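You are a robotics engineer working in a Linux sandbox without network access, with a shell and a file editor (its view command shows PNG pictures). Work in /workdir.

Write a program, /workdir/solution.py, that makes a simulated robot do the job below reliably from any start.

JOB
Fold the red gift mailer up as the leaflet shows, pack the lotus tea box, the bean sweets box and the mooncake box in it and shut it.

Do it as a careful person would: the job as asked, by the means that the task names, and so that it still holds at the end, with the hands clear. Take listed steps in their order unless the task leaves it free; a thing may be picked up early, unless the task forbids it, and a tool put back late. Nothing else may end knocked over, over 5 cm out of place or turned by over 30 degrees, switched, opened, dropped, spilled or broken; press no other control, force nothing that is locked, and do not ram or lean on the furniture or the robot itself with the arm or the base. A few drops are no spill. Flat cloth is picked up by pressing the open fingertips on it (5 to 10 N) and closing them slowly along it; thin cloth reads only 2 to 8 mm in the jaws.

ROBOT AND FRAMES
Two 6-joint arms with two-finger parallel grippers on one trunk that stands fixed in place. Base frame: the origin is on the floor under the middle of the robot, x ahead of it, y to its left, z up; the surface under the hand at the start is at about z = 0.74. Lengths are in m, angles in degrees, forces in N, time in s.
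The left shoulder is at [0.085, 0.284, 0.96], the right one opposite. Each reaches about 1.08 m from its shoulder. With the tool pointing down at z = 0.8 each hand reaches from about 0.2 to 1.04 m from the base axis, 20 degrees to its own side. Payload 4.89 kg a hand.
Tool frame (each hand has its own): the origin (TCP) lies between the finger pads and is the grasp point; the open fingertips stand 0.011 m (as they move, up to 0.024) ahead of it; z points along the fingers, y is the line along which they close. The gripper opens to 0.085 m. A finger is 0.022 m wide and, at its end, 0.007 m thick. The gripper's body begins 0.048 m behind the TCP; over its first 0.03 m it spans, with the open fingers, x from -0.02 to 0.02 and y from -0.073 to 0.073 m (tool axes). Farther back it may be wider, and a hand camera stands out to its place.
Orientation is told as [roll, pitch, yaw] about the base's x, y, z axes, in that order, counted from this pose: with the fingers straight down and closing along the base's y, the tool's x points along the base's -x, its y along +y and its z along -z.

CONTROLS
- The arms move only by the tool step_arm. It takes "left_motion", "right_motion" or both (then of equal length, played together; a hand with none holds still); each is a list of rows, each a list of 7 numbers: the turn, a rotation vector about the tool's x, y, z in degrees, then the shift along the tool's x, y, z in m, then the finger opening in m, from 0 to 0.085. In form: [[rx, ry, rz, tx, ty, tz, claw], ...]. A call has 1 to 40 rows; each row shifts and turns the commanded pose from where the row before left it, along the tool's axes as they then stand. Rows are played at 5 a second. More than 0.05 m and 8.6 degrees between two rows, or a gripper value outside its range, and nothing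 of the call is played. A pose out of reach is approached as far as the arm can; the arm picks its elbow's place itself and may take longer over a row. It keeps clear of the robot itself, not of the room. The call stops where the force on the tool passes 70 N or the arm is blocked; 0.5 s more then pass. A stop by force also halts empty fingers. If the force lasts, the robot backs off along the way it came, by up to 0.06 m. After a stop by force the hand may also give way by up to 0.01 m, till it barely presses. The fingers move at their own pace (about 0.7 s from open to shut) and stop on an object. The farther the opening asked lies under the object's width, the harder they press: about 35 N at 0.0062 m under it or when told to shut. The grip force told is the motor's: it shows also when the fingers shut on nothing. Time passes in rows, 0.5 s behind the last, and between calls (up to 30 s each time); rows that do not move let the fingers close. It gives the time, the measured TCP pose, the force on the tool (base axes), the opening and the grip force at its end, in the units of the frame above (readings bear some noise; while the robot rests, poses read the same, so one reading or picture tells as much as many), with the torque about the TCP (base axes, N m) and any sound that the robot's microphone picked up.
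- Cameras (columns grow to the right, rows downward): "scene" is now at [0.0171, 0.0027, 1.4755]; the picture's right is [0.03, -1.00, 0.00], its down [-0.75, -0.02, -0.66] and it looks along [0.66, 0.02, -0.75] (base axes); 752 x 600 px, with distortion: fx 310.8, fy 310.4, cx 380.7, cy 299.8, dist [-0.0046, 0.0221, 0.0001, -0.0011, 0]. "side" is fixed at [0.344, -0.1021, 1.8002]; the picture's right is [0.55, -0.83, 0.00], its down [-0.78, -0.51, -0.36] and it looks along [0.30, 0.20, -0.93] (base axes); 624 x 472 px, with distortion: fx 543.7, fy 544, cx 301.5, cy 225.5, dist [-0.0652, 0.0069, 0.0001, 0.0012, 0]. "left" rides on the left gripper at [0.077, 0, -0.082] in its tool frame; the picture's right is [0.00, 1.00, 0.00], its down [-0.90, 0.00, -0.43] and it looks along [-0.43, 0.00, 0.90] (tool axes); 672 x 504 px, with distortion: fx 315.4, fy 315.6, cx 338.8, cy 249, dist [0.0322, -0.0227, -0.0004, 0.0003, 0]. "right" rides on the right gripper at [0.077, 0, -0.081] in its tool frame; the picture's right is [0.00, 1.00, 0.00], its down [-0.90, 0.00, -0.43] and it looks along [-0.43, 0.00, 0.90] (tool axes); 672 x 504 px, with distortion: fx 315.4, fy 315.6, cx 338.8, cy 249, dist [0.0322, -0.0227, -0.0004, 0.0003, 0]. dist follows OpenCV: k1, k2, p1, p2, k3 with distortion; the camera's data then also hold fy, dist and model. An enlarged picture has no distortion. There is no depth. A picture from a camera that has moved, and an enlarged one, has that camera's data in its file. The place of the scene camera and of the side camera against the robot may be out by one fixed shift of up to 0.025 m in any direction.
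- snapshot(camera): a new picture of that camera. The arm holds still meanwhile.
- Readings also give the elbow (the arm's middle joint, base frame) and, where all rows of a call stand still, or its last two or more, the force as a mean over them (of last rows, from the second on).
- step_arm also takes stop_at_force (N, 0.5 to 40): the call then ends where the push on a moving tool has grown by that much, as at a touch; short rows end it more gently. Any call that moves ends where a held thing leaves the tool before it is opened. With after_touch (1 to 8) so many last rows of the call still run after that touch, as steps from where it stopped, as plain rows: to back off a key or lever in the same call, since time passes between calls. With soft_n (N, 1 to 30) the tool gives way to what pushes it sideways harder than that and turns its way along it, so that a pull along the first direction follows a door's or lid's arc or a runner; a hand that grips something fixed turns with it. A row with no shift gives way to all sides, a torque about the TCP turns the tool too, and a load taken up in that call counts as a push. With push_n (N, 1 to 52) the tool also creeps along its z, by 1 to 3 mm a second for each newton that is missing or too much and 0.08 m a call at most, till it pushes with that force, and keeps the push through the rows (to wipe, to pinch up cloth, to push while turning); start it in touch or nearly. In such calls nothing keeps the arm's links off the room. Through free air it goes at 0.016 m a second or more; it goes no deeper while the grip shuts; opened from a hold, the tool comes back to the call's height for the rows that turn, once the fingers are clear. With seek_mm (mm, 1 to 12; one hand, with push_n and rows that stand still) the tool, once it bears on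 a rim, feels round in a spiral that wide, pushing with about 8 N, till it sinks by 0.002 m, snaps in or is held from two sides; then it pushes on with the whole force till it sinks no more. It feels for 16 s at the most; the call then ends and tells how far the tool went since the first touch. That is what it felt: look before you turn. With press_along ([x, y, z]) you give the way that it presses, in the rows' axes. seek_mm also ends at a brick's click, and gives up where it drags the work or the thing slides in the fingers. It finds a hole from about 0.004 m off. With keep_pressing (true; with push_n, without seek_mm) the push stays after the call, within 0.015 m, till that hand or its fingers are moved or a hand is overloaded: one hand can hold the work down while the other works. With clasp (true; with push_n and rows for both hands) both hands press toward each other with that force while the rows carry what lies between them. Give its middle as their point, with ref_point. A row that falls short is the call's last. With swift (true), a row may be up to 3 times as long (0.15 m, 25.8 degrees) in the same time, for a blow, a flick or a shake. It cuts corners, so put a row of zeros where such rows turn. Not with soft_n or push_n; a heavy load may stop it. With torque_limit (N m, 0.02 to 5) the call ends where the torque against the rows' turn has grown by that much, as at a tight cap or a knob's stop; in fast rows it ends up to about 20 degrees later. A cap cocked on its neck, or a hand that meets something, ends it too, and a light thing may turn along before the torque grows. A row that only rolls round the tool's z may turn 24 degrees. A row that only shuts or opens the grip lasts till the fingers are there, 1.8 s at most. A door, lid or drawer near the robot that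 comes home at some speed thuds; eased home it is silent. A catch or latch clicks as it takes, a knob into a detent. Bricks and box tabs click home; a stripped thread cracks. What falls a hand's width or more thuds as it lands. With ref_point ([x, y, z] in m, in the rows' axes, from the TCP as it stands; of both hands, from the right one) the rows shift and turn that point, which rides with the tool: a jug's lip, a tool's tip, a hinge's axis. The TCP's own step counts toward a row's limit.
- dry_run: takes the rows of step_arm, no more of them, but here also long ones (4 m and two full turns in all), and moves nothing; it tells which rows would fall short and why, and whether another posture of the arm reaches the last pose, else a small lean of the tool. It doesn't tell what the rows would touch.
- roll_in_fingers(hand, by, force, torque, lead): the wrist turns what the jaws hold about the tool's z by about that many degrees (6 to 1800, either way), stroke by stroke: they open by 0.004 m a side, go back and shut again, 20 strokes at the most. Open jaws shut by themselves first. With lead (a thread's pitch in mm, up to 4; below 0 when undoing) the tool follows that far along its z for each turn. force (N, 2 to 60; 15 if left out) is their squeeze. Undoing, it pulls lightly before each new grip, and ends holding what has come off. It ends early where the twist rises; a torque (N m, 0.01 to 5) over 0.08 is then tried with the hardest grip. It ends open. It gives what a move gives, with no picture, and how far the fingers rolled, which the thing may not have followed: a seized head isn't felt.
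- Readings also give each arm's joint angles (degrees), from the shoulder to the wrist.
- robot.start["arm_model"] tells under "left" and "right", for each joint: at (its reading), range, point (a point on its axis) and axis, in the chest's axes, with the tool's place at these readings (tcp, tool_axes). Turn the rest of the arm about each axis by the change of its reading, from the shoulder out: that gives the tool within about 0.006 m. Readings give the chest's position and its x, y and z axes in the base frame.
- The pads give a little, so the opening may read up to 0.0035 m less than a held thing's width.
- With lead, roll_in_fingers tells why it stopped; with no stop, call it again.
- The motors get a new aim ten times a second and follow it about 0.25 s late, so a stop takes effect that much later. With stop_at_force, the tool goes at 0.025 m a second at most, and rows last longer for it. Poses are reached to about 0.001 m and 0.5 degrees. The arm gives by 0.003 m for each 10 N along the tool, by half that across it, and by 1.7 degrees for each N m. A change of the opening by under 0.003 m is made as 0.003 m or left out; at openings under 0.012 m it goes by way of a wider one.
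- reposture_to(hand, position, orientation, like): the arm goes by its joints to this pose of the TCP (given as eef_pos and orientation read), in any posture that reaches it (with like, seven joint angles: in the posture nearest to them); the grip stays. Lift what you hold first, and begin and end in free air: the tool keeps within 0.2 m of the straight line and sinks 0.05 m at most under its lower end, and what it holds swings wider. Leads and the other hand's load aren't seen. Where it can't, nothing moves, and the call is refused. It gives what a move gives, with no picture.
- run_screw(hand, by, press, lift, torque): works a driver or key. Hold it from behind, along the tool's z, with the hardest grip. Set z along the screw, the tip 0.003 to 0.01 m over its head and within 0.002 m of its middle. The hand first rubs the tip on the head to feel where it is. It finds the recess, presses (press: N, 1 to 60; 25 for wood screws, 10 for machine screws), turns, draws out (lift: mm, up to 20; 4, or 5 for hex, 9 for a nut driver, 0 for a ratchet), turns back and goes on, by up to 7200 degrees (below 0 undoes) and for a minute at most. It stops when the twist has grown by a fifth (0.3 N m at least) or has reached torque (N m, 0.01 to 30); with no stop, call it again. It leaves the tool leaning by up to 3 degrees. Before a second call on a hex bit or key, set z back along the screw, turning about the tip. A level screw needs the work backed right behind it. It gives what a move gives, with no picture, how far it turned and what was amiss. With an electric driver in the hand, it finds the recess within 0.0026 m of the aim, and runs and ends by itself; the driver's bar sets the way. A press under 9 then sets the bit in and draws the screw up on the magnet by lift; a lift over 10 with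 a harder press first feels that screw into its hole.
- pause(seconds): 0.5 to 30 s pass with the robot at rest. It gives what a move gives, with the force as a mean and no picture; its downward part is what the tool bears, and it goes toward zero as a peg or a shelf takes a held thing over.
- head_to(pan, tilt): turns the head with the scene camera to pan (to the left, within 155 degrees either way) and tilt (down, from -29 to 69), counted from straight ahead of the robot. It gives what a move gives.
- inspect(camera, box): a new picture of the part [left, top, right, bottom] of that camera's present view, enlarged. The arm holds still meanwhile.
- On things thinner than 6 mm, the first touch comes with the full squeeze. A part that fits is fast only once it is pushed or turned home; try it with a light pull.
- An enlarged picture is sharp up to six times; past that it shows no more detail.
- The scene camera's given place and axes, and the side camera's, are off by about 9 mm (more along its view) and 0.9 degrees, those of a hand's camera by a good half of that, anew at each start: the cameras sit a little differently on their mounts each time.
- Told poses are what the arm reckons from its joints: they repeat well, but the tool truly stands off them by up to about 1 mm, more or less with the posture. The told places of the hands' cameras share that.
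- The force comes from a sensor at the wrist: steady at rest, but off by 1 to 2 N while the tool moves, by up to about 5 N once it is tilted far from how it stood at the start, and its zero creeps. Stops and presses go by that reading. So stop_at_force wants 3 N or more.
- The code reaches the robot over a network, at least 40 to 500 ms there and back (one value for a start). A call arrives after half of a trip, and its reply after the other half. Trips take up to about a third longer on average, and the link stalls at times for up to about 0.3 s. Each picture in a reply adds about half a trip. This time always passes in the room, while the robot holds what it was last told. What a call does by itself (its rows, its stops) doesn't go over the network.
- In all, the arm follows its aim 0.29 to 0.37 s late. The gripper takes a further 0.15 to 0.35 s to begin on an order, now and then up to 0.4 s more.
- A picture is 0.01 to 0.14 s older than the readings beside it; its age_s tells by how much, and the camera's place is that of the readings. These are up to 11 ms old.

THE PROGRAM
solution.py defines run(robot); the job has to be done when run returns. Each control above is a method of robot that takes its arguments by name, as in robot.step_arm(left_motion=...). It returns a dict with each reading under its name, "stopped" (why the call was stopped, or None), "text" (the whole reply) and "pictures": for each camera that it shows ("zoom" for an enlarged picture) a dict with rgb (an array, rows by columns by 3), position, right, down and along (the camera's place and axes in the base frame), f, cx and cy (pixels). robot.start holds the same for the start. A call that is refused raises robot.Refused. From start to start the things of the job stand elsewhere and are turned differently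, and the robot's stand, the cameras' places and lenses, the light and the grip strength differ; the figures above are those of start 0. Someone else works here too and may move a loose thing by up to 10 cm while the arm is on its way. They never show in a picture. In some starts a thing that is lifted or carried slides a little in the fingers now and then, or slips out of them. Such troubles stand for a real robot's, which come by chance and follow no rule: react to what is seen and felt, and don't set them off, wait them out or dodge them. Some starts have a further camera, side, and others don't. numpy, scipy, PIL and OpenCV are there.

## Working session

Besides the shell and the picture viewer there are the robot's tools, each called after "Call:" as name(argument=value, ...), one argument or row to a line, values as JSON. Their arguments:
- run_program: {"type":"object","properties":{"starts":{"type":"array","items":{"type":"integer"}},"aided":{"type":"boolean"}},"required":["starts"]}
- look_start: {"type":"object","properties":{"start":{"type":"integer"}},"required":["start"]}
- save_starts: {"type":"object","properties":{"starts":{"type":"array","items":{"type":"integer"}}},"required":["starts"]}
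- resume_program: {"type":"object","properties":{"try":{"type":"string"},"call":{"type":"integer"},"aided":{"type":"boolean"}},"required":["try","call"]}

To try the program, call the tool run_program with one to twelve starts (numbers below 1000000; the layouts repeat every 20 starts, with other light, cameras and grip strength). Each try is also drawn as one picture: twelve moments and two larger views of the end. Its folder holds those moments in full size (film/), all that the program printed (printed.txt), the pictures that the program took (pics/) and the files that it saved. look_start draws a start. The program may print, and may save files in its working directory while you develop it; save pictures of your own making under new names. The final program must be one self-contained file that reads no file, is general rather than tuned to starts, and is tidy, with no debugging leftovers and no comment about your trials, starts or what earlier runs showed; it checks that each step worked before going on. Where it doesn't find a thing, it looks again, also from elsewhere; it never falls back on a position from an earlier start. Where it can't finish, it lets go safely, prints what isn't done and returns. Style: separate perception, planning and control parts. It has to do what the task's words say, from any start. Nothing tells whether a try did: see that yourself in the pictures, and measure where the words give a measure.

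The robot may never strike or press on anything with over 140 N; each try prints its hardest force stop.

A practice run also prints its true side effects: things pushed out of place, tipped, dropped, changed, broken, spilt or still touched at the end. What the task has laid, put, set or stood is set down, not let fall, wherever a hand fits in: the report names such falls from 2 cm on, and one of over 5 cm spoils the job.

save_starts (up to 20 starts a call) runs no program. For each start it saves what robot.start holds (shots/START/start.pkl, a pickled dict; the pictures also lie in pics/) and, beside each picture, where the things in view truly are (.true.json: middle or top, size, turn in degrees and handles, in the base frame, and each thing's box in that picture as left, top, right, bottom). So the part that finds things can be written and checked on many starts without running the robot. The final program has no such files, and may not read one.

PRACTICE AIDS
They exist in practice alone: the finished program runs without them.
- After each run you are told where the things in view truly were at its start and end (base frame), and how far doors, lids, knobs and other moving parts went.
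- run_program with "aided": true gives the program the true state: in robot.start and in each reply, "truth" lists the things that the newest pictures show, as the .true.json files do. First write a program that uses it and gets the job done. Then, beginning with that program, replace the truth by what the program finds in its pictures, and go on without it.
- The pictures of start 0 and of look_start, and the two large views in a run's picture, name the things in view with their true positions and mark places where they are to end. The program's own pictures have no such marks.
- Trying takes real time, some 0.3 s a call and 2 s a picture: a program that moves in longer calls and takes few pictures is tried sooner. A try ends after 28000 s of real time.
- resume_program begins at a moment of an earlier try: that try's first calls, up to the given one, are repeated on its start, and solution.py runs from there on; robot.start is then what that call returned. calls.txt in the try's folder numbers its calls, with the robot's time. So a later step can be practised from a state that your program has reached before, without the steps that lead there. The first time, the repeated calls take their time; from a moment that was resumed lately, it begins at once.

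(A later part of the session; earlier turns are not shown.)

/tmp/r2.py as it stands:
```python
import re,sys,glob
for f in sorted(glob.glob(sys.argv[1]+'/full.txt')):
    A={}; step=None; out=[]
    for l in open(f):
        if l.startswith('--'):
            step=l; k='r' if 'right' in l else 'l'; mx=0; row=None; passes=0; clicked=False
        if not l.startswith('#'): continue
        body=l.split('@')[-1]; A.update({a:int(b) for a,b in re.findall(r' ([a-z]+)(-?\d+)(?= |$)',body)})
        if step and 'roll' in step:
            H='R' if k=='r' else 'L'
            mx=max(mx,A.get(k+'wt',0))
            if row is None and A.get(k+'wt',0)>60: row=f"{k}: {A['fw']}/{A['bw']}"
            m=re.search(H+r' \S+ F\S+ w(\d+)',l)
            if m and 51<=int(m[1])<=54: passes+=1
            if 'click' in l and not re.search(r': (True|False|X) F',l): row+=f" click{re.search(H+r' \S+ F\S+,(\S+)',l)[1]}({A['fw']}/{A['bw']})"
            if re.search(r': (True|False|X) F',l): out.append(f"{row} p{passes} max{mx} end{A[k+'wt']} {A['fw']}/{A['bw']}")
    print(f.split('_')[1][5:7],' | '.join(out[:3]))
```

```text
truly, at the start (base frame, m): red gift mailer middle [0.616, -0.014, 0.741], turned 84.0 degrees; lotus tea box middle [0.826, -0.178, 0.75], turned 124.0 degrees; red gift mailer inside top [0.612, -0.013, 0.743], turned 84.0 degrees; bean sweets box middle [0.734, 0.243, 0.749], turned -141.0 degrees; mooncake box middle [0.527, 0.276, 0.751], turned 87.0 degrees; red gift mailer left inner wall middle [0.597, -0.207, 0.741], turned to 0.0 degrees (shut 90.0, open 0.0); red gift mailer left front ear middle [0.691, -0.137, 0.741], turned to -0.0 degrees (shut 90.0, open 0.0); red gift mailer left wall top middle [0.6, -0.173, 0.741], turned to 0.0 degrees (shut 90.0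, open 0.0); red gift mailer left outer wall middle [0.604, -0.138, 0.741], turned to -0.0 degrees (shut 90.0, open 0.0); red gift mailer left back ear middle [0.519, -0.119, 0.741], turned to 0.0 degrees (shut 90.0, open 0.0); red gift mailer front wall middle [0.704, -0.022, 0.741], turned to 0.0 degrees (shut 90.0, open 0.0); red gift mailer right inner wall middle [0.636, 0.18, 0.741], turned to 0.0 degrees (shut 90.0, open 0.0); red gift mailer right wall top middle [0.632, 0.145, 0.741], turned to 0.0 degrees (shut 90.0, open 0.0); red gift mailer back wall middle [0.529, -0.005, 0.741], turned to -0.0 degrees (shut 90.0, open 0.0); red gift mailer left lid wing middle [0.432, -0.101, 0.741], turned to 0.0 degrees (shut 90.0, open 0.0); red gift mailer right outer wall middle [0.629, 0.111, 0.741], turned to -0.0 degrees (shut 90.0, open 0.0)
truly, at the end (base frame, m): red gift mailer middle [0.576, -0.001, 0.741], turned -89.0 degrees; lotus tea box middle [0.578, -0.051, 0.753], turned 89.0 degrees; red gift mailer inside top [0.58, -0.001, 0.743], turned -89.0 degrees; bean sweets box middle [0.58, 0.049, 0.752], turned -88.0 degrees; mooncake box middle [0.578, 0.0, 0.754], turned 90.0 degrees; red gift mailer right wall top middle [0.577, -0.092, 0.805], turned to 75.7 degrees (shut 90.0, open 0.0); red gift mailer left wall top middle [0.574, 0.089, 0.805], turned to 82.0 degrees (shut 90.0, open 0.0); red gift mailer right front ear middle [0.545, -0.092, 0.772], turned to 89.5 degrees (shut 90.0, open 0.0); red gift mailer left front ear middle [0.543, 0.088, 0.772], turned to 89.5 degrees (shut 90.0, open 0.0); red gift mailer left outer wall middle [0.574, 0.092, 0.773], turned to 89.6 degrees (shut 90.0, open 0.0); red gift mailer right outer wall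 middle [0.577, -0.095, 0.773], turned to 89.7 degrees (shut 90.0, open 0.0); red gift mailer right lid wing middle [0.578, -0.084, 0.779], turned to 89.5 degrees (shut 90.0, open 0.0); red gift mailer left lid wing middle [0.576, 0.08, 0.779], turned to 90.2 degrees (shut 90.0, open 0.0); red gift mailer right inner wall middle [0.577, -0.088, 0.775], turned to 103.5 degrees (shut 90.0, open 0.0); red gift mailer left inner wall middle [0.574, 0.085, 0.774], turned to 97.3 degrees (shut 90.0, open 0.0); red gift mailer left back ear middle [0.605, 0.089, 0.771], turned to 89.5 degrees (shut 90.0, open 0.0)
truly, parts that move: red gift mailer left inner wall turns from 90 (shut) to 0 (open) degrees: 0 at the start, 0 to 109.5 on the way, 97.3 at the end; red gift mailer left front ear turns from 90 (shut) to 0 (open) degrees: -0 at the start, -5.9 to 147.3 on the way, 89.5 at the end; red gift mailer left wall top turns from 90 (shut) to 0 (open) degrees: 0 at the start, 0 to 99.4 on the way, 82 at the end; red gift mailer left outer wall turns from 90 (shut) to 0 (open) degrees: -0 at the start, -0 to 90.4 on the way, 89.6 at the end; red gift mailer left back ear turns from 90 (shut) to 0 (open) degrees: 0 at the start, -3 to 144.3 on the way, 89.5 at the end; red gift mailer front wall turns from 90 (shut) to 0 (open) degrees: 0 at the start, -4.1 to 137.7 on the way, 89.4 at the end; red gift mailer right inner wall turns from 90 (shut) to 0 (open) degrees: 0 at the start, 0 to 110.6 on the way, 103.5 at the end; red gift mailer right wall top turns from 90 (shut) to 0 (open) degrees: 0 at the start, 0 to 81.3 on the way, 75.7 at the end

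start 63: the program ran to its end; ended at 820 s after 367 calls; force stops 0; side effects: none; picture: runs/027_start63/film.png
truly, at the start (base frame, m): red gift mailer middle [0.767, -0.093, 0.741], turned 11.0 degrees; lotus tea box middle [0.609, -0.331, 0.75], turned -130.0 degrees; red gift mailer inside top [0.767, -0.089, 0.743], turned 11.0 degrees; bean sweets box middle [0.852, 0.27, 0.749], turned 175.0 degrees; mooncake box middle [0.989, 0.285, 0.751], turned 171.0 degrees; red gift mailer left front ear middle [0.67, -0.2, 0.741], turned to -0.0 degrees (shut 90.0, open 0.0); red gift mailer tuck flap middle [0.72, 0.159, 0.741], turned to -0.0 degrees (shut 90.0, open 0.0); red gift mailer left lid wing middle [0.632, 0.059, 0.741], turned to 0.0 degrees (shut 90.0, open 0.0); red gift mailer front wall middle [0.783, -0.18, 0.741], turned to 0.0 degrees (shut 90.0, open 0.0); red gift mailer left wall top middle [0.61, -0.123, 0.741], turned to 0.0 degrees (shut 90.0, open 0.0); red gift mailer left outer wall middle [0.644, -0.116, 0.741], turned to -0.0 degrees (shut 90.0, open 0.0); red gift mailer left inner wall middle [0.576, -0.129, 0.741], turned to 0.0 degrees (shut 90.0, open 0.0); red gift mailer lid middle [0.735, 0.078, 0.741], turned to -0.0 degrees (shut 90.0, open 0.0); red gift mailer left back ear middle [0.638, -0.029, 0.741], turned to 0.0 degrees (shut 90.0, open 0.0); red gift mailer right front ear middle [0.896, -0.157, 0.741], turned to -0.0 degrees (shut 90.0, open 0.0); red gift mailer right lid wing middle [0.839, 0.098, 0.741], turned to 0.0 degrees (shut 90.0, open 0.0)
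truly, at the end (base frame, m): red gift mailer middle [0.603, -0.002, 0.741], turned -94.0 degrees; lotus tea box middle [0.601, -0.051, 0.753], turned -96.0 degrees; red gift mailer inside top [0.607, -0.003, 0.743], turned -94.0 degrees; bean sweets box middle [0.609, 0.048, 0.752], turned -93.0 degrees; mooncake box middle [0.604, 0.0, 0.754], turned 175.0 degrees; red gift mailer right wall top middle [0.596, -0.092, 0.805], turned to 84.3 degrees (shut 90.0, open 0.0); red gift mailer left wall top middle [0.609, 0.087, 0.805], turned to 82.7 degrees (shut 90.0, open 0.0); red gift mailer left front ear middle [0.578, 0.09, 0.772], turned to 89.5 degrees (shut 90.0, open 0.0); red gift mailer right front ear middle [0.565, -0.09, 0.772], turned to 89.5 degrees (shut 90.0, open 0.0); red gift mailer right outer wall middle [0.596, -0.096, 0.773], turned to 89.6 degrees (shut 90.0, open 0.0); red gift mailer right lid wing middle [0.598, -0.084, 0.779], turned to 90.2 degrees (shut 90.0, open 0.0); red gift mailer right inner wall middle [0.597, -0.089, 0.774], turned to 95.0 degrees (shut 90.0, open 0.0); red gift mailer left outer wall middle [0.61, 0.091, 0.773], turned to 89.6 degrees (shut 90.0, open 0.0); red gift mailer left lid wing middle [0.61, 0.08, 0.779], turned to 89.2 degrees (shut 90.0, open 0.0); red gift mailer left inner wall middle [0.609, 0.084, 0.774], turned to 96.6 degrees (shut 90.0, open 0.0); red gift mailer right back ear middle [0.627, -0.095, 0.771], turned to 89.5 degrees (shut 90.0, open 0.0)
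truly, parts that move: red gift mailer left front ear turns from 90 (shut) to 0 (open) degrees: -0 at the start, -5 to 151.7 on the way, 89.5 at the end; red gift mailer tuck flap turns from 90 (shut) to 0 (open) degrees: -0 at the start, -0 to 117.5 on the way, 88.2 at the end; red gift mailer left lid wing turns from 90 (shut) to 0 (open) degrees: 0 at the start, 0 to 153.1 on the way, 89.2 at the end; red gift mailer front wall turns from 90 (shut) to 0 (open) degrees: 0 at the start, -3.9 to 137.3 on the way, 89.3 at the end; red gift mailer left wall top turns from 90 (shut) to 0 (open) degrees: 0 at the start, 0 to 99.1 on the way, 82.7 at the end; red gift mailer left outer wall turns from 90 (shut) to 0 (open) degrees: -0 at the start, -0 to 90.4 on the way, 89.6 at the end; red gift mailer left inner wall turns from 90 (shut) to 0 (open) degrees: 0 at the start, 0 to 108 on the way, 96.6 at the end; red gift mailer lid turns from 90 (shut) to 0 (open) degrees: -0 at the start, -4.2 to 91.4 on the way, 91.4 at the end

start 64: the program ran to its end; ended at 604 s after 325 calls; force stops 0; side effects: none; picture: runs/027_start64/film.png
truly, at the start (base frame, m): red gift mailer middle [0.62, 0.093, 0.741], turned 101.0 degrees; lotus tea box middle [0.631, -0.24, 0.75], turned -68.0 degrees; red gift mailer inside top [0.616, 0.092, 0.743], turned 101.0 degrees; bean sweets box middle [0.7, 0.564, 0.749], turned -153.0 degrees; mooncake box middle [0.581, 0.388, 0.751], turned -73.0 degrees; red gift mailer left back ear middle [0.556, -0.036, 0.741], turned to 0.0 degrees (shut 90.0, open 0.0); red gift mailer left outer wall middle [0.643, -0.03, 0.741], turned to -0.0 degrees (shut 90.0, open 0.0); red gift mailer left lid wing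 middle [0.467, -0.043, 0.741], turned to 0.0 degrees (shut 90.0, open 0.0); red gift mailer left wall top middle [0.649, -0.064, 0.741], turned to 0.0 degrees (shut 90.0, open 0.0); red gift mailer back wall middle [0.533, 0.077, 0.741], turned to -0.0 degrees (shut 90.0, open 0.0); red gift mailer left inner wall middle [0.656, -0.098, 0.741], turned to 0.0 degrees (shut 90.0, open 0.0); red gift mailer lid middle [0.448, 0.061, 0.741], turned to -0.0 degrees (shut 90.0, open 0.0); red gift mailer left front ear middle [0.726, -0.004, 0.741], turned to -0.0 degrees (shut 90.0, open 0.0); red gift mailer right inner wall middle [0.583, 0.284, 0.741], turned to 0.0 degrees (shut 90.0, open 0.0); red gift mailer front wall middle [0.706, 0.11, 0.741], turned to 0.0 degrees (shut 90.0, open 0.0); red gift mailer tuck flap middle [0.367, 0.045, 0.741], turned to -0.0 degrees (shut 90.0, open 0.0)
truly, at the end (base frame, m): red gift mailer middle [0.586, -0.003, 0.741], turned -90.0 degrees; lotus tea box middle [0.631, -0.401, 0.75], turned -90.0 degrees; red gift mailer inside top [0.59, -0.003, 0.743], turned -90.0 degrees; bean sweets box middle [0.7, 0.564, 0.749], turned -153.0 degrees; mooncake box middle [0.581, 0.388, 0.751], turned -73.0 degrees; red gift mailer right inner wall middle [0.586, -0.11, 0.807], turned to 71.9 degrees (shut 90.0, open 0.0); red gift mailer right wall top middle [0.586, -0.138, 0.792], turned to 38.4 degrees (shut 90.0, open 0.0); red gift mailer right front ear middle [0.548, -0.095, 0.776], turned to 84.5 degrees (shut 90.0, open 0.0); red gift mailer left front ear middle [0.548, 0.091, 0.776], turned to 82.9 degrees (shut 90.0, open 0.0); red gift mailer right lid wing middle [0.672, -0.108, 0.856], turned to 0.1 degrees (shut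 90.0, open 0.0); red gift mailer left lid wing middle [0.673, 0.103, 0.856], turned to -0.4 degrees (shut 90.0, open 0.0); red gift mailer right outer wall middle [0.586, -0.117, 0.765], turned to 48.1 degrees (shut 90.0, open 0.0); red gift mailer left inner wall middle [0.586, 0.192, 0.743], turned to -0.0 degrees (shut 90.0, open 0.0); red gift mailer left wall top middle [0.586, 0.157, 0.742], turned to 0.1 degrees (shut 90.0, open 0.0); red gift mailer right back ear middle [0.626, -0.096, 0.777], turned to 81.0 degrees (shut 90.0, open 0.0); red gift mailer left back ear middle [0.627, 0.093, 0.777], turned to 76.3 degrees (shut 90.0, open 0.0)
truly, parts that move: red gift mailer left back ear turns from 90 (shut) to 0 (open) degrees: 0 at the start, -3.1 to 141 on the way, 76.3 at the end; red gift mailer left outer wall turns from 90 (shut) to 0 (open) degrees: -0 at the start, -0 to 5.7 on the way, 0.7 at the end; red gift mailer left lid wing turns from 90 (shut) to 0 (open) degrees: 0 at the start, -0.4 to 0.1 on the way, -0.4 at the end; red gift mailer left wall top turns from 90 (shut) to 0 (open) degrees: 0 at the start, 0 to 0.2 on the way, 0.1 at the end; red gift mailer back wall turns from 90 (shut) to 0 (open) degrees: -0 at the start, -0.7 to 88.3 on the way, 86.7 at the end; red gift mailer left inner wall turns from 90 (shut) to 0 (open) degrees: 0 at the start, 0 to 0 on the way, -0 at the end; red gift mailer lid turns from 90 (shut) to 0 (open) degrees: -0 at the start, -3.6 to 13.2 on the way, -0.8 at the end; red gift mailer left front ear turns from 90 (shut) to 0 (open) degrees: -0 at the start, -3.8 to 148.4 on the way, 82.9 at the end

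start 65: the program ran to its end; ended at 578 s after 299 calls; force stops 0; side effects: none; picture: runs/027_start65/film.png
truly, at the start (base frame, m): red gift mailer middle [0.479, 0.139, 0.741], turned 149.0 degrees; lotus tea box middle [0.531, -0.168, 0.75], turned 88.0 degrees; red gift mailer inside top [0.477, 0.136, 0.743], turned 149.0 degrees; bean sweets box middle [0.558, 0.343, 0.749], turned 70.0 degrees; mooncake box middle [0.422, 0.356, 0.751], turned 38.0 degrees; red gift mailer left lid wing middle [0.481, -0.065, 0.741], turned to 0.0 degrees (shut 90.0, open 0.0); red gift mailer left back ear middle [0.534, 0.006, 0.741], turned to 0.0 degrees (shut 90.0, open 0.0); red gift mailer left wall top middle [0.617, 0.058, 0.741], turned to 0.0 degrees (shut 90.0, open 0.0); red gift mailer left inner wall middle [0.646, 0.041, 0.741], turned to 0.0 degrees (shut 90.0, open 0.0); red gift mailer right front ear middle [0.424, 0.272, 0.741], turned to -0.0 degrees (shut 90.0, open 0.0); red gift mailer left outer wall middle [0.587, 0.076, 0.741], turned to -0.0 degrees (shut 90.0, open 0.0); red gift mailer front wall middle [0.524, 0.215, 0.741], turned to 0.0 degrees (shut 90.0, open 0.0); red gift mailer lid middle [0.39, -0.011, 0.741], turned to -0.0 degrees (shut 90.0, open 0.0); red gift mailer back wall middle [0.434, 0.063, 0.741], turned to -0.0 degrees (shut 90.0, open 0.0); red gift mailer tuck flap middle [0.348, -0.082, 0.741], turned to -0.0 degrees (shut 90.0, open 0.0); red gift mailer left front ear middle [0.622, 0.156, 0.741], turned to -0.0 degrees (shut 90.0, open 0.0)
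truly, at the end (base frame, m): red gift mailer middle [0.596, 0.062, 0.741], turned -92.0 degrees; lotus tea box middle [0.527, -0.402, 0.75], turned 90.0 degrees; red gift mailer inside top [0.6, 0.062, 0.743], turned -92.0 degrees; bean sweets box middle [0.554, 0.418, 0.749], turned 90.0 degrees; mooncake box middle [0.422, 0.356, 0.751], turned 38.0 degrees; red gift mailer right inner wall middle [0.592, -0.071, 0.791], turned to 58.3 degrees (shut 90.0, open 0.0); red gift mailer right wall top middle [0.591, -0.092, 0.765], turned to 56.3 degrees (shut 90.0, open 0.0); red gift mailer right front ear middle [0.555, -0.029, 0.776], turned to 83.3 degrees (shut 90.0, open 0.0); red gift mailer left front ear middle [0.562, 0.156, 0.776], turned to 84.5 degrees (shut 90.0, open 0.0); red gift mailer right lid wing middle [0.68, -0.046, 0.856], turned to 0.1 degrees (shut 90.0, open 0.0); red gift mailer left lid wing middle [0.687, 0.164, 0.856], turned to -1.1 degrees (shut 90.0, open 0.0); red gift mailer right outer wall middle [0.592, -0.061, 0.752], turned to 18.8 degrees (shut 90.0, open 0.0); red gift mailer right back ear middle [0.633, -0.033, 0.777], turned to 81.7 degrees (shut 90.0, open 0.0); red gift mailer left wall top middle [0.602, 0.222, 0.742], turned to 0.2 degrees (shut 90.0, open 0.0); red gift mailer left inner wall middle [0.603, 0.256, 0.742], turned to 0.0 degrees (shut 90.0, open 0.0); red gift mailer left back ear middle [0.639, 0.155, 0.777], turned to 80.9 degrees (shut 90.0, open 0.0)
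truly, parts that move: red gift mailer left lid wing turns from 90 (shut) to 0 (open) degrees: 0 at the start, -1.1 to 0.1 on the way, -1.1 at the end; red gift mailer left back ear turns from 90 (shut) to 0 (open) degrees: 0 at the start, -3 to 143.7 on the way, 80.9 at the end; red gift mailer left wall top turns from 90 (shut) to 0 (open) degrees: 0 at the start, 0 to 0.4 on the way, 0.2 at the end; red gift mailer left inner wall turns from 90 (shut) to 0 (open) degrees: 0 at the start, 0 to 0 on the way, 0 at the end; red gift mailer right front ear turns from 90 (shut) to 0 (open) degrees: -0 at the start, -5 to 146.1 on the way, 83.3 at the end; red gift mailer left outer wall turns from 90 (shut) to 0 (open) degrees: -0 at the start, -0.1 to 5.7 on the way, 0.1 at the end; red gift mailer front wall turns from 90 (shut) to 0 (open) degrees: 0 at the start, -4.4 to 137.3 on the way, 82.8 at the end; red gift mailer lid turns from 90 (shut) to 0 (open) degrees: -0 at the start, -4.4 to 13.3 on the way, -1.3 at the end
```

```bash
cd /workdir; ls; wc -l src/*.py; python3 /tmp/r2.py 'runs/027_*'
```

```text
dev
pics
runs
shots
solution.py
src
start0
  154 src/a_head.py
   97 src/b_model.py
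  436 src/c_vision.py
  221 src/d_plan.py
  128 src/e_control.py
  579 src/f_job.py
 1615 total
41 r: 90/88 click12(90/88) p2 max99 end83 90/88 | l: 90/88 click13(90/88) p2 max99 end82 90/88
53 r: 86/87 click0(86/87) p2 max99 end81 87/87 | l: 88/87 click0(88/87) p2 max99 end82 88/87
54 r: 88/88 click14(88/88) p2 max100 end84 88/87 | l: 88/87 click12(88/87) p2 max99 end83 88/87
56 r: 84/82 click13(84/84) p1 max87 end81 87/84 | l: 87/87 click13(87/87) p4 max99 end82 87/88
57 r: 81/80 p1 max72 end38 80/81 | r: 87/86 p1 max63 end40 88/86 | r: 87/86 p2 max62 end40 87/86
59 r: 79/78 p2 max65 end33 79/79 | r: 88/87 p2 max61 end33 88/87 | None p1 max60 end33 90/88
60 r: 86/84 click14(86/84) p4 max91 end82 87/84 | l: 88/87 click14(88/87) p2 max99 end81 88/88
61 r: 88/86 click0(88/86) p3 max99 end84 89/87 | l: 89/88 click-0(89/88) p2 max99 end82 89/88
62 r: 82/87 p1 max81 end44 80/88 | r: 88/86 click-1(88/86) p1 max80 end76 88/86 | l: 88/88 click14(88/88) p2 max99 end82 88/88
63 r: 89/88 click0(89/88) p2 max99 end83 88/87 | l: 88/87 click14(88/87) p2 max99 end83 88/87
64 r: 88/81 p2 max68 end37 79/82 | r: 87/85 p2 max63 end38 88/86 | r: 89/87 p2 max61 end38 90/88
65 r: 90/89 p5 max99 end72 89/88 | r: 89/82 p1 max84 end46 77/73 | r: 86/83 p1 max87 end86 86/84
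```

```bash
cd /workdir; cat src/f_job.py
```

```text
# ----------------------------------------------------------------------- job

class Job:
    """The steps of the job.  Each begins and ends with the hands standing by, and tells whether it worked."""

    def __init__(self, robot):
        self.robot, self.arms, self.sight = robot, Arms(robot), Sight(robot)
        self.overview = []       # pictures of the whole table
        self.failures = 0        # of the step in hand
        self.load = None         # the hand that holds a box, and the pose in which it took it
        self.to_do = [
            ("find the mailer", self.survey),
            ("move the boxes out of the way", self.clear_space),
            ("fold up the back wall", self.raise_back_wall),
            ("fold up the front wall", self.raise_front_wall),
            ("fold in the right ears", partial(self.fold_ears, RIGHT)),
            ("fold in the left ears", partial(self.fold_ears, LEFT)),
            ("roll the right wall over its ears", partial(self.roll_side, RIGHT)),
            ("roll the left wall over its ears", partial(self.roll_side, LEFT)),
            (f"pack the {LOTUS}", partial(self.pack_at_side, LOTUS, RIGHT)),
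            (f"pack the {BEAN}", partial(self.pack_at_side, BEAN, LEFT)),
            (f"pack the {MOONCAKE}", partial(self.pack_between, MOONCAKE)),
            ("fold in the left wing", partial(self.fold_wing, LEFT)),
            ("fold in the right wing", partial(self.fold_wing, RIGHT)),
            ("fold in the tuck flap", self.crease_tuck),
            ("shut the lid", self.shut_lid)]

    def work(self):
        while self.to_do:
            for self.failures in range(4):
                try:
                    if self.to_do[0][1]():
                        break
                except Trouble as trouble:
                    print(f"Could not {self.to_do[0][0]}: {trouble}")
                    self.let_go()
                    if self.overview:
                        self.look()
            else:
                return
            self.to_do.pop(0)

    def let_go(self):
        """Put back what is held, and draw both hands back and up."""
        arms = self.arms
        if self.load:
            hand, pose = self.load
            high = shifted(pose, z=100)
            arms.move({hand: [shifted(arms.aim[hand], z=max(high[2] - arms.aim[hand][2], 0)), high]})
            self.set_down(hand, pose)
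        for hand in HAND_NAME:
            loose = opened(arms.aim[hand], min(arms.aim[hand][6] + 12, 85))
            back = shifted(loose, *tool_axes(loose)[:, 2] * -45)
            rise = self.sight.state["z"] + 170 - back[2]
            if rise > -45:
                arms.move({hand: [loose] * 3 + [back, shifted(back, z=max(rise, 0))]}, step=25)

    # -- looking

    def both_to(self, frame, pose):
        self.arms.go({hand: frame.seen_from(hand)(pose) for hand in HAND_NAME})

    def stand_by(self, higher=0):
        frame = Frame(self.sight.mailer().origin, self.sight.table.yaw)
        self.both_to(frame, shifted(STAND_BY, x=higher / 2, z=higher))
        self.arms.trim()

    def look(self, expected=None):
        for higher in (0, 90):
            self.stand_by(higher)
            if self.sight.look(expected or {}):
                return
        raise Trouble("the mailer cannot be made out")

    def survey(self):
        sight = self.sight
        for pan, tilt in ((0, 58), (20, 45), (-20, 45)):
            if sight.glance():
                break
            self.robot.head_to(pan=pan, tilt=tilt)
        else:
            raise Trouble("the table's edge is not in sight")
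        x, y, _ = sight.table.local(sight.mailer().point((0, 40, 0)))
        frame, pictures = Frame(sight.table.point((x, 0, 0)), sight.table.yaw), []
        for pose in (pose_at((170, max(y - 30, 160), 200), -90, (25, 0), 85),
                     pose_at((150, np.clip(y, 110, 150), 170), 0, (8, 0), 85)):
            self.both_to(frame, pose)
            pictures += sight.hand_pictures()
        self.arms.trim()
        if not sight.calibrate(pictures):
            return False
        self.overview = pictures + self.look_round(380, 110)
        return True

    def look_round(self, x, y):
        self.both_to(self.sight.table, pose_at((x, y, 260), -90, gap=85))
        return self.sight.hand_pictures()

    def look_inside(self, hand, *names):
        """The named boxes as they lie in the mailer; None for one that does not."""
        self.arms.go({hand: self.sight.mailer()(OVER_FLOOR)})
        picture = self.sight.picture(HAND_NAME[hand])
        return [self.sight.packed_box(name, picture) for name in names]

    def search_box(self, name):
        for x, y in ((380, 110), (210, 110), (450, 250), (230, 260)):
            box = self.sight.find_box(name, self.look_round(x, y))
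            if box:
                return box
        self.stand_by()
        box, = self.look_inside(RIGHT, name)
        if not box:
            raise Trouble(f"the {name} is not in sight")
        return box

    # -- boxes

    def hand_for(self, box):
        return RIGHT if self.sight.table.local(box.origin)[0] > 0 else LEFT

    def pick(self, name, height=5):
        """Take hold of a box once two looks agree on it.  Returns the hand, or None if the box lies packed."""
        arms, sight = self.arms, self.sight
        before = None
        for _ in range(10):
            box = sight.boxes.get(name) or self.search_box(name)
            if sight.inside(box):
                return None
            hand = self.hand_for(box)
            if not (before and box.agrees_with(before)):
                self.travel(hand, with_gap(shifted(grasp(hand, box, height), z=70), 85))
                before = box
                if not sight.find_box(name, [sight.picture(HAND_NAME[hand])]):
                    arms.go({hand: shifted(arms.aim[hand], z=110)})
                continue
            before = None
            if not box.lies_flat():
                self.lay_flat(hand, box)
            elif self.take(hand, box, height, spare=30):
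                return hand
        raise Trouble(f"the {name} cannot be grasped")

    def take(self, hand, box, height, spare):
        """Come down on a box with the jaws `spare` wider than it, and shut them on it."""
        arms, pose = self.arms, grasp(hand, box, height)
        ready = opened(pose, min(box.size[0] + spare, 85))
        arms.go({hand: [shifted(ready, z=45), shifted(ready, z=28)]})
        if not arms.move({hand: ready}, step=5, stop_at_force=7):
            arms.grip(hand, box.size[0] + 6)
            arms.grip(hand, pose[6])
            if arms.holds(hand, box.size[0]):
                self.load = hand, pose
                return True
        arms.grip(hand, ready[6])
        arms.go({hand: shifted(arms.aim[hand], z=70)})
        return False

    def travel(self, hand, pose):
        """Go to a pose over the table, coming down on it from above if the way is long."""
        now = self.arms.aim[hand]
        if np.linalg.norm((pose - now)[:2]) < 70:
            return self.arms.go({hand: pose})
        level = self.sight.state["z"] + 120
        self.arms.go({hand: [shifted(p, z=max(level - p[2], 0)) for p in (now, pose)] + [pose]})

    def lay_flat(self, hand, box):
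        """Tip over a box that stands on an edge, toward the robot."""
        way = box.axes[:, 0] * -np.sign(box.axes[0, 0])
        touch = with_gap(grasp(hand, box, box.size[2] - 6), 0)
        start, end = (shifted(touch, *way * by) for by in (-box.size[0] / 2 - 20, 0.5 * box.size[2]))
        self.arms.go({hand: [shifted(start, z=45), start]})
        self.arms.go({hand: [end, shifted(end, z=60)]}, step=10)

    def carry(self, name, hand, path):
        """Carry the held box along the path; False if it gets lost on the way."""
        why = self.arms.move({hand: path}, step=30, carrying=True)
        if self.lost(name, hand):
            return False
        if why:
            raise Trouble(f"a move was cut short: {why}")
        return True

    def lost(self, name, hand):
        """Whether the box has left the fingers; if so, the hand draws up."""
        if self.arms.holds(hand, BOX_SIZE[name][0]):
            return False
        print(f"The {name} slipped out of the fingers.")
        self.load = self.sight.boxes[name] = None
        self.arms.go({hand: shifted(self.arms.aim[hand], z=70)})
        return True

    def lower(self, hand, pose):
        """Feel down to the pose; returns how far above it the hand was stopped."""
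        self.arms.move({hand: shifted(pose, z=8)}, step=5, carrying=True, stop_at_force=5)
        if self.arms.aim[hand][2] < pose[2] + 9:
            self.arms.move({hand: pose}, step=2, carrying=True, stop_at_force=5)
        return self.arms.aim[hand][2] - pose[2]

    def release(self, hand):
        self.arms.grip(hand, self.arms.aim[hand][6] + 10)
        self.load = None
        self.arms.go({hand: [shifted(self.arms.aim[hand], z=rise) for rise in (20, 75)]})

    def set_down(self, hand, pose):
        self.lower(hand, shifted(pose, z=-0.5))
        self.release(hand)

    def clear_space(self):
        sight = self.sight
        for name in BOX_SIZE:
            if name not in sight.boxes:
                sight.find_box(name, self.overview)
        for name in BOX_SIZE:
            for _ in range(4):
                box = sight.boxes[name] or self.search_box(name)
                if not in_the_way(box.origin, sight.state, sight.table):
                    break
                self.park(name)
            else:
                return False
        self.look_round(300, 110)
        self.look()
        return True

    def park(self, name):
        sight = self.sight
        hand = self.pick(name)
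        others = [box for key, box in sight.boxes.items() if box and key != name]
        spots = parking_spots(sight.boxes[name], others, sight.state, sight.table)
        spot = next((spot for spot in spots if any(bare(picture, spot, 60) for picture in self.overview)), None)
        if spot is None:
            raise Trouble(f"there is no free place for the {name}")
        pose = self.load[1]
        place = regrasped(pose, spot + (0, 0, 5), 180)
        if self.carry(name, hand, [shifted(pose, z=40), shifted(place, z=40), shifted(place, z=15)]):
            self.set_down(hand, place)
            self.arms.go({hand: opened(self.arms.aim[hand], 85)})
            sight.find_box(name, [sight.picture(HAND_NAME[hand])])

    def put_in(self, name, x, height, above_floor=0):
        """Bring a box into the mailer at x, gripped `height` above its underside."""
        arms, sight = self.arms, self.sight
        for _ in range(5):
            hand = self.pick(name, height)
            if hand is None:
                return
            pose, f = self.load[1], sight.mailer()
            place = regrasped(pose, f.point((x, 2, CARD + height + above_floor)), f.yaw - 90)
            arms.go({-hand: f.seen_from(-hand)(STAND_BY)})
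            way = [regrasped(pose, f.point(spot), f.yaw - 90) for spot in way_over_wall(hand, x, height)]
            seated = self.carry(name, hand, [shifted(pose, z=45), *way]) and self.seat(name, hand, place)
            if not seated:
                self.stand_by()
            box, = self.look_inside(hand, name)
            if box and not seated and has_room(box, f) and self.take(hand, box, height, spare=10):
                self.load = hand, pose
                place = regrasped(arms.aim[hand], place[:3], place[3])
                if self.carry(name, hand, [shifted(arms.aim[hand], z=12), shifted(place, z=12)]):
                    self.seat(name, hand, place)
            self.look()
            if box:
                return

    def seat(self, name, hand, place):
        """Lower the held box to its place, feeling for a way past what it meets, and let go of it."""
        arms = self.arms
        for aside in (0, 3, -3):
            if aside:
                arms.go({hand: shifted(arms.aim[hand], z=8)}, step=8)
            short = self.lower(hand, shifted(place, *self.sight.mailer().axes[:, 0] * aside))
            if self.lost(name, hand):
                return False
            if short < 6:
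                break
        self.release(hand)
        return True

    def pack_at_side(self, name, side):
        """Set a box down near the middle, where the hand has room, and push it to its side."""
        arms, width = self.arms, BOX_SIZE[name][0]
        self.put_in(name, side * (44.5 - width / 2), 5)
        fist = FIST
        for _ in range(3):
            box, = self.look_inside(side, name)
            if not box:
                break
            f = self.sight.mailer().seen_from(side)
            x, y, _ = f.local(box.origin)
            reach = f.local(box.corners())[:, 0].max()
            if reach > OUTER_FACE - 2.5:
                break
            start = pose_at((x - width / 2 - FIST - 3.5, y, CARD + 5), -90)
            end = pose_at((OUTER_FACE - width - fist, y, CARD + 5), -90)
            arms.go({side: f([shifted(start, z=70), shifted(start, z=28)])})
            if self.lower(side, f(start)) < 5:
                arms.go({side: f(end)}, step=6)
                fist -= 2
            arms.go({side: [shifted(arms.aim[side], *f.axes @ (-3, 0, rise)) for rise in (0, 60)]})
        self.look()
        return box is not None

    def pack_between(self, name):
        """Lower the last box into the slot between the others, as far as the fingers go."""
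        viewer = RIGHT if self.failures % 2 else LEFT
        self.stand_by()
        right, left = self.look_inside(viewer, LOTUS, BEAN)
        f = self.sight.mailer()
        if not (right and left):
            return False
        slot = f.local(right.corners())[:, 0].min(), f.local(left.corners())[:, 0].max()
        self.stand_by()
        self.put_in(name, np.clip(np.mean(slot), -20, 20), 11, above_floor=10.5)
        packed = all(self.look_inside(viewer, *BOX_SIZE))
        self.look()
        return packed

    # -- folding

    def drag_to(self, goal, within):
        """Drag the card with two fingertips till it lies at the goal, `within` so much along its y."""
        arms, sight = self.arms, self.sight
        for _ in range(12):
            x, y, _ = goal.local(sight.mailer().origin)
            if abs(x) < 15 and abs(y) < within and abs(wrap(sight.mailer().yaw - goal.yaw)) < 2.5:
                return
            place = next_place(sight.mailer(), sight.table, goal)
            paths = drag_stroke(sight.mailer(), sight.table, place)
            arms.go({hand: [shifted(path[0], z=z) for z in (100, 25, 3)] for hand, path in paths.items()})
            arms.press({hand: path[0] for hand, path in paths.items()}, 11)
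            arms.go({hand: [shifted(pose, z=arms.aim[hand][2] - path[0][2]) for pose in path[1:]]
                     for hand, path in paths.items()}, step=15)
            arms.go({hand: [shifted(arms.aim[hand], z=z) for z in (15, 100)] for hand in paths})
            sight.expect_at(place)
            self.look()
        raise Trouble("the card does not follow the fingers")

    def raise_back_wall(self):
        self.drag_to(edge_place(self.sight.table), 3)
        arms, f = self.arms, self.sight.mailer()
        hold, aside = pressing(-30, 12, 180, (-15, -15)), pressing(-150, -26, 180, (-28, 0), 34)
        arms.go({LEFT: f([levering(120), levering(12)]),
                 RIGHT: f([shifted(under_lid(10, 110), z=120), under_lid(10, 110)])})
        arms.go({LEFT: f(levering(-6))}, step=6)
        arms.go({RIGHT: f(under_lid(10))}, step=20)
        arms.go({LEFT: f([levering(z) for z in (-2, 2, 25)] + [shifted(hold, z=z) for z in (30, 12, 3)])})
        arms.press({LEFT: f(hold)}, 18)
        arms.go({RIGHT: f([under_lid(a) for a in (*steps(10, 80, 9), *steps(80, 36, 11))])})
        arms.go({LEFT: f([shifted(hold, z=20), shifted(aside, z=20), shifted(aside, z=3)])})
        arms.press({LEFT: f(aside)}, 18)
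        arms.go({RIGHT: f([under_lid(a) for a in steps(36, 146, 9)])})
        arms.wait(4)
        arms.go({RIGHT: f([under_lid(a) for a in steps(146, 70, 10)] + [under_lid(70, 190)])})
        arms.go({LEFT: f(shifted(aside, z=40))})
        self.look({"back wall": 72})
        return self.sight.angle("back wall") > 60

    def raise_front_wall(self):
        self.drag_to(edge_place(self.sight.table), 4)
        arms, f = self.arms, self.sight.mailer()
        hold, start, end = pressing(28, 12, -90, (35, 0)), under_front_wall(-22, 56), under_front_wall(70)
        arms.go({LEFT: f([shifted(start, y=-42, z=120), shifted(start, y=-42, z=40), shifted(start, y=-14), start]),
                 RIGHT: f([shifted(hold, x=60, y=-20, z=150), shifted(hold, z=30), shifted(hold, z=3)])})
        arms.press({RIGHT: f(hold)}, 18)
        for first, last in ((-22, 20), (20, 60), (60, 140)):
            arms.go({LEFT: f([under_front_wall(a, blend(a, (-22, 56), (60, 50))) for a in steps(first, last, 8)])})
        arms.wait(4)
        arms.go({LEFT: f([under_front_wall(a) for a in steps(140, 70, 10)] + [shifted(end, z=60)])})
        arms.go({LEFT: f(shifted(end, x=-60, z=90)), RIGHT: f([shifted(hold, z=30), shifted(hold, x=40, z=100)])})
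        self.look({"front wall": 76})
        return self.sight.angle("front wall") > 60

    def fold_ears(self, side):
        arms, sight = self.arms, self.sight
        self.drag_to(work_place(sight.table), 15)
        f, hold = sight.mailer().seen_from(side), pressing(-25, 0, 180, (-28, -3))
        ears = {end: f"{HAND_NAME[side]} {wall} ear" for end, wall in ((-1, "front"), (1, "back"))}
        arms.go({-side: f([shifted(hold, x=-40, y=-20, z=110), shifted(hold, z=30), shifted(hold, z=3)]),
                 side: f(pose_at((190, -100, 130), -90, (45, 0)))})
        arms.press({-side: f(hold)}, 18)
        for end, ear in ears.items():
            if sight.angle(ear) > 68:
                continue
            push = partial(behind_ear, end, sight.angle(PANELS[ear].parent))
            arms.go({side: f([shifted(push(-28), x=60, z=70), push(-28)])})
            arms.go({side: f([push(a) for a in steps(-28, 146, 12)])})
            arms.wait(3)
            arms.go({side: f([push(a) for a in steps(146, 62, 17)]
                             + [shifted(push(62), x=25, y=end * 8, z=25), shifted(push(62), x=80, z=80)])})
        arms.go({-side: f([shifted(hold, z=30), shifted(hold, x=-40, y=-20, z=110)])})
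        self.look(dict.fromkeys(ears.values(), 83))
        return all(sight.angle(ear) > 68 for ear in ears.values())

    def stand_walls_upright(self, hand, leans):
        """Press down the ears on the hand's side, which rights the front and the back wall.

        Returns the path on which the hand lets go.
        """
        arms, f = self.arms, self.sight.mailer().seen_from(hand)
        arms.go({hand: f([shifted(on_ears(leans), x=20, z=70), shifted(on_ears(leans), z=8)])})
        arms.press({hand: f(on_ears(leans))}, 10)
        depth = f(on_ears(leans))[2] - arms.aim[hand][2]
        for share in (0.28, 0.55, 0.8, 1):
            arms.go({hand: f(shifted(on_ears(blend(share, (0, leans), (1, NEARLY_UPRIGHT))), z=-depth))}, step=5)
        return f([shifted(on_ears(NEARLY_UPRIGHT), z=25), shifted(on_ears(NEARLY_UPRIGHT), x=25, y=-15, z=70)])

    def hold_far_side(self, side):
        """Pinch the other side's ears or wall, and return the path on which the hand lets go."""
        f, pinch = self.sight.mailer().seen_from(side), pinching_far_side()
        ready = with_gap(pinch, 30)
        way_in = [shifted(ready, y=-40, z=110), shifted(ready, y=-24, z=60), ready]
        self.arms.go({-side: f(way_in)})
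        self.arms.go({-side: f(pinch)})
        return f(way_in[::-1])

    def roll_side(self, side):
        arms, sight, f = self.arms, self.sight, self.sight.mailer().seen_from(side)
        outer, top, inner, *ears = (f"{HAND_NAME[side]} {part}" for part in
                                    ("outer wall", "wall top", "inner wall", "front ear", "back ear"))
        first_side = f"{HAND_NAME[-side]} inner wall" not in sight.fixed
        if inner in sight.fixed:
            leans = np.array([7, 8]) + np.array([1.8, 3.2]) * self.failures      # each go rights the walls more
            away = self.stand_walls_upright(-side, leans) if first_side else self.hold_far_side(side)
            self.raise_side_again(side, sprung=sight.angle(outer) < 80)
        else:
            if first_side:
                self.stand_walls_upright(side, 90 - np.array([sight.angle("front wall"), sight.angle("back wall")]))
            away = self.hold_far_side(side)
            self.raise_side(side)
        sight.lock({top: 88, inner: 92, **dict.fromkeys(ears, 90)})
        clicked = self.latch_side(side, ease_hold=not first_side)
        arms.go({side: f(shifted(ON_SIDE, x=30, y=-30, z=70)), -side: away})
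        self.look({outer: 90, "front wall": 87, "back wall": 86})
        if sight.angle(outer) < 80 or (not clicked and self.failures < 3):
            return False
        sight.lock({outer: 90})
        return True

    def raise_side(self, side):
        """Tilt the mailer to get a finger under the side wall, lift the wall and roll it over the ears."""
        arms, f, start = self.arms, self.sight.mailer().seen_from(side), under_side(8)
        arms.go({side: [shifted(arms.aim[side], z=25), *f([shifted(start, x=34, z=z) for z in (90, 25)])]})
        arms.go({side: f(shifted(start, x=32)), -side: f([pinching_far_side(3), pinching_far_side(6)])}, step=8)
        arms.go({side: f(start)}, step=15)
        arms.go({side: f([under_side(a) for a in (14, 20, 26, 32)]),
                 -side: f([pinching_far_side(tilt) for tilt in (4, 2, 0, 0)])})
        for first, last in ((32, 60), (60, 90)):
            arms.go({side: f([under_side(a) for a in steps(first, last, 6)])})
        for first, last in ((105, 120), (120, 150), (150, 180), (180, 200), (200, 220)):
            arms.go({side: f([over_side(a) for a in steps(first, last, 10)])})
            if abs(arms.force(side)[2]) > 25:
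                raise Trouble("the inner wall is caught")

    def raise_side_again(self, side, sprung):
        """Get the jaws round a rolled wall that has not latched, whether it has sprung back or still stands."""
        f, start = self.sight.mailer().seen_from(side), outside_wall(35, 50, 85)
        if not sprung:
            return self.arms.go({side: f([shifted(ROUND_SIDE, z=80), ROUND_SIDE])}, step=25)
        self.arms.go({side: f([shifted(start, x=60, z=80), shifted(start, x=45, z=10), start])})
        self.arms.go({side: f([outside_wall(a, 50, 85) for a in steps(35, 90, 8)])})
        for lean, gap in ((35, 70), (20, 58), (8, 54)):
            self.arms.go({side: f(outside_wall(90, lean, gap))}, step=10)

    def latch_side(self, side, ease_hold):
        """Close the jaws on the double wall and press it down; tells whether its tabs clicked into the floor."""
        arms, f, clicks = self.arms, self.sight.mailer().seen_from(side), self.arms.clicks
        for lean in (15, 20, 24, 20):
            for share, gap in ((0.5, 52), (1, 29 + lean), (1, 20 + lean), (0.65, 25), (0.25, 17), (0, 8)):
                arms.go({side: f(astride_side(share * lean, gap))}, step=8)
            closed = arms.pose(side)[6] < 12.5
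            if closed:
                if ease_hold:
                    arms.grip(-side, 13)     # lets the front wall settle out of the way
                self.work_tabs_in(side)
                break
        arms.grip(side, 30)
        arms.go({side: f([ROUND_SIDE, shifted(ROUND_SIDE, z=65)])}, step=25)
        for force in (15, 24, 33) if closed else ():
            arms.go({side: f([shifted(ON_SIDE, z=z) for z in (29, 4)])})
            arms.press({side: f(ON_SIDE)}, force)
            arms.go({side: f(shifted(ON_SIDE, z=29))})
            if arms.clicks >= clicks + 2:
                break
        return arms.clicks > clicks

    def work_tabs_in(self, side):
        """Squeeze the double wall low down, which brings its tabs over their slots."""
        arms, f = self.arms, self.sight.mailer().seen_from(side)

        def squeeze(*stages):
            for gap, depth in stages:
                arms.go({side: f([astride_side(0, gap, depth)] * 2)}, step=8)

        if self.failures:                    # first draw the inner wall down by the pads' friction
            squeeze((4, 32))
            arms.move({side: f(astride_side(0, 4, 52))}, step=3, stop_at_force=40)
        else:
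            squeeze((14, 32))
        squeeze((14, 46), (5, 46), (13, 47), (13, 54), (5, 54), (14, 55))

    def hold_front_wall(self, hand):
        """Pinch the front wall, and return the path on which the hand lets go of it."""
        f = self.sight.mailer().seen_from(-hand)
        pinch = pose_at((28, -HALF_DEPTH, 40), 180, (-30, 0))
        ready = with_gap(pinch, 22)
        way_in = [shifted(ready, x=-110, y=-15, z=105), shifted(ready, x=-26, z=45), ready]
        self.arms.go({hand: f(way_in)})
        self.arms.go({hand: f([pinch] * 4 + [shifted(pinch, z=-3)])})
        return f([ready] + way_in[::-1])

    def fold_wing(self, side):
        arms, f, wing = self.arms, self.sight.mailer().seen_from(side), f"{HAND_NAME[side]} lid wing"
        peak = WING_PEAKS[self.sight.angle(wing) > 60]
        away, start = self.hold_front_wall(-side), behind_wing(-25)
        arms.go({side: f([pose_at((200, -20, 150), 0, (45, 0)), shifted(start, x=70, z=30),
                          shifted(start, x=35, z=15), start])})
        for first, last in ((-25, 30), (30, 90), (90, 125), (125, peak)):
            arms.go({side: f([behind_wing(a) for a in steps(first, last, 8)])})
        arms.wait(4)
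        arms.go({side: f([behind_wing(a) for a in steps(peak, 75, 10)]
                         + [shifted(behind_wing(75), x=50, z=30), pose_at((180, -40, 170), 0, (40, 0), 44)])})
        arms.go({-side: away})
        self.look({wing: 90, "lid": self.sight.angle("lid")})
        return self.sight.angle(wing) > 86

    def crease_tuck(self):
        arms, f = self.arms, self.sight.mailer()
        away = self.hold_front_wall(LEFT)
        arms.go({RIGHT: f([pose_at((150, -20, 270), 0, (25, 0), 40), holding_tuck(0, 40, 60), holding_tuck(0, 40)])})
        arms.go({RIGHT: f(holding_tuck(0))})
        arms.go({RIGHT: f([holding_tuck(a) for a in steps(0, 84, 6)])})
        arms.wait(2)
        arms.go({RIGHT: f([holding_tuck(a) for a in steps(84, 46, 7)] + [holding_tuck(46, 30)] * 3
                          + [holding_tuck(46, 30, 50), pose_at((170, -60, 240), -45, (25, 0), 60)])})
        arms.go({LEFT: away})
        self.look({"tuck flap": 45, "lid": self.sight.angle("lid")})
        return self.sight.angle("tuck flap") > 30

    def shut_lid(self):
        arms, sight, f = self.arms, self.sight, self.sight.mailer()
        start, rest = sight.angle("back wall") + sight.angle("lid") - 90, sight.angle("tuck flap")
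        start, touch = min(start, 60), on_tuck(min(start, 60), rest)
        arms.go({RIGHT: f([pose_at((150, -30, max(touch[2] + 60, 200)), -30, (12, 0), 46), shifted(touch, y=10, z=60),
                           shifted(touch, z=6)]),
                 LEFT: f([pose_at((-200, -20, 140), 150, (-42, 0)), shifted(BACKSTOP, x=-190, y=25, z=70),
                          shifted(BACKSTOP, y=20)])})
        for first, last in ((0, 0.22), (0.22, 0.44), (0.44, 0.66), (0.66, 0.84), (0.84, 1)):
            shares = steps(first, last, 0.022)
            angles = [(blend(u, (0, start), (1, 69)), blend(u, (0, rest), (0.2, 70), (0.35, 100), (0.65, 112)))
                      for u in shares]
            arms.go({RIGHT: f([on_tuck(lid, tuck) for lid, tuck in angles]),
                     LEFT: f([shifted(BACKSTOP, y=blend(u, (0.14, 20), (0.29, 0))) for u in shares])}, step=8)
            if np.linalg.norm(arms.force(RIGHT)) > 16:
                raise Trouble("the lid is caught")
        for lid, gap in ((72, 52), (75, 58), (78, 64)):
            arms.go({RIGHT: f(on_lid(lid, gap))})
        for first, last in ((78, 84), (84, 90), (90, 95)):
            arms.go({RIGHT: f([on_lid(a, 64) for a in steps(first, last, 2)])}, step=8)
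        arms.wait(6)
        arms.go({RIGHT: f([on_lid(a, 64) for a in steps(95, 78, 4)] + [shifted(on_lid(78, 64), x=20, z=60)]),
                 LEFT: f([shifted(BACKSTOP, y=14, z=5)])}, step=10)
        arms.go({LEFT: f([shifted(BACKSTOP, x=-60, y=24, z=70), shifted(BACKSTOP, x=-170, z=110)])})
        arms.wait(5)
        self.look({"lid": 90, "tuck flap": 90})
        return sight.angle("lid") > 84


def run(robot):
    job = Job(robot)
    try:
        job.work()
    except (Trouble, robot.Refused) as trouble:
        print(f"Stopped: {trouble}")
        job.let_go()
    if job.to_do:
        print("Not done: " + ", ".join(what for what, _ in job.to_do))
    else:
        print("The mailer is folded, packed and shut.")
```

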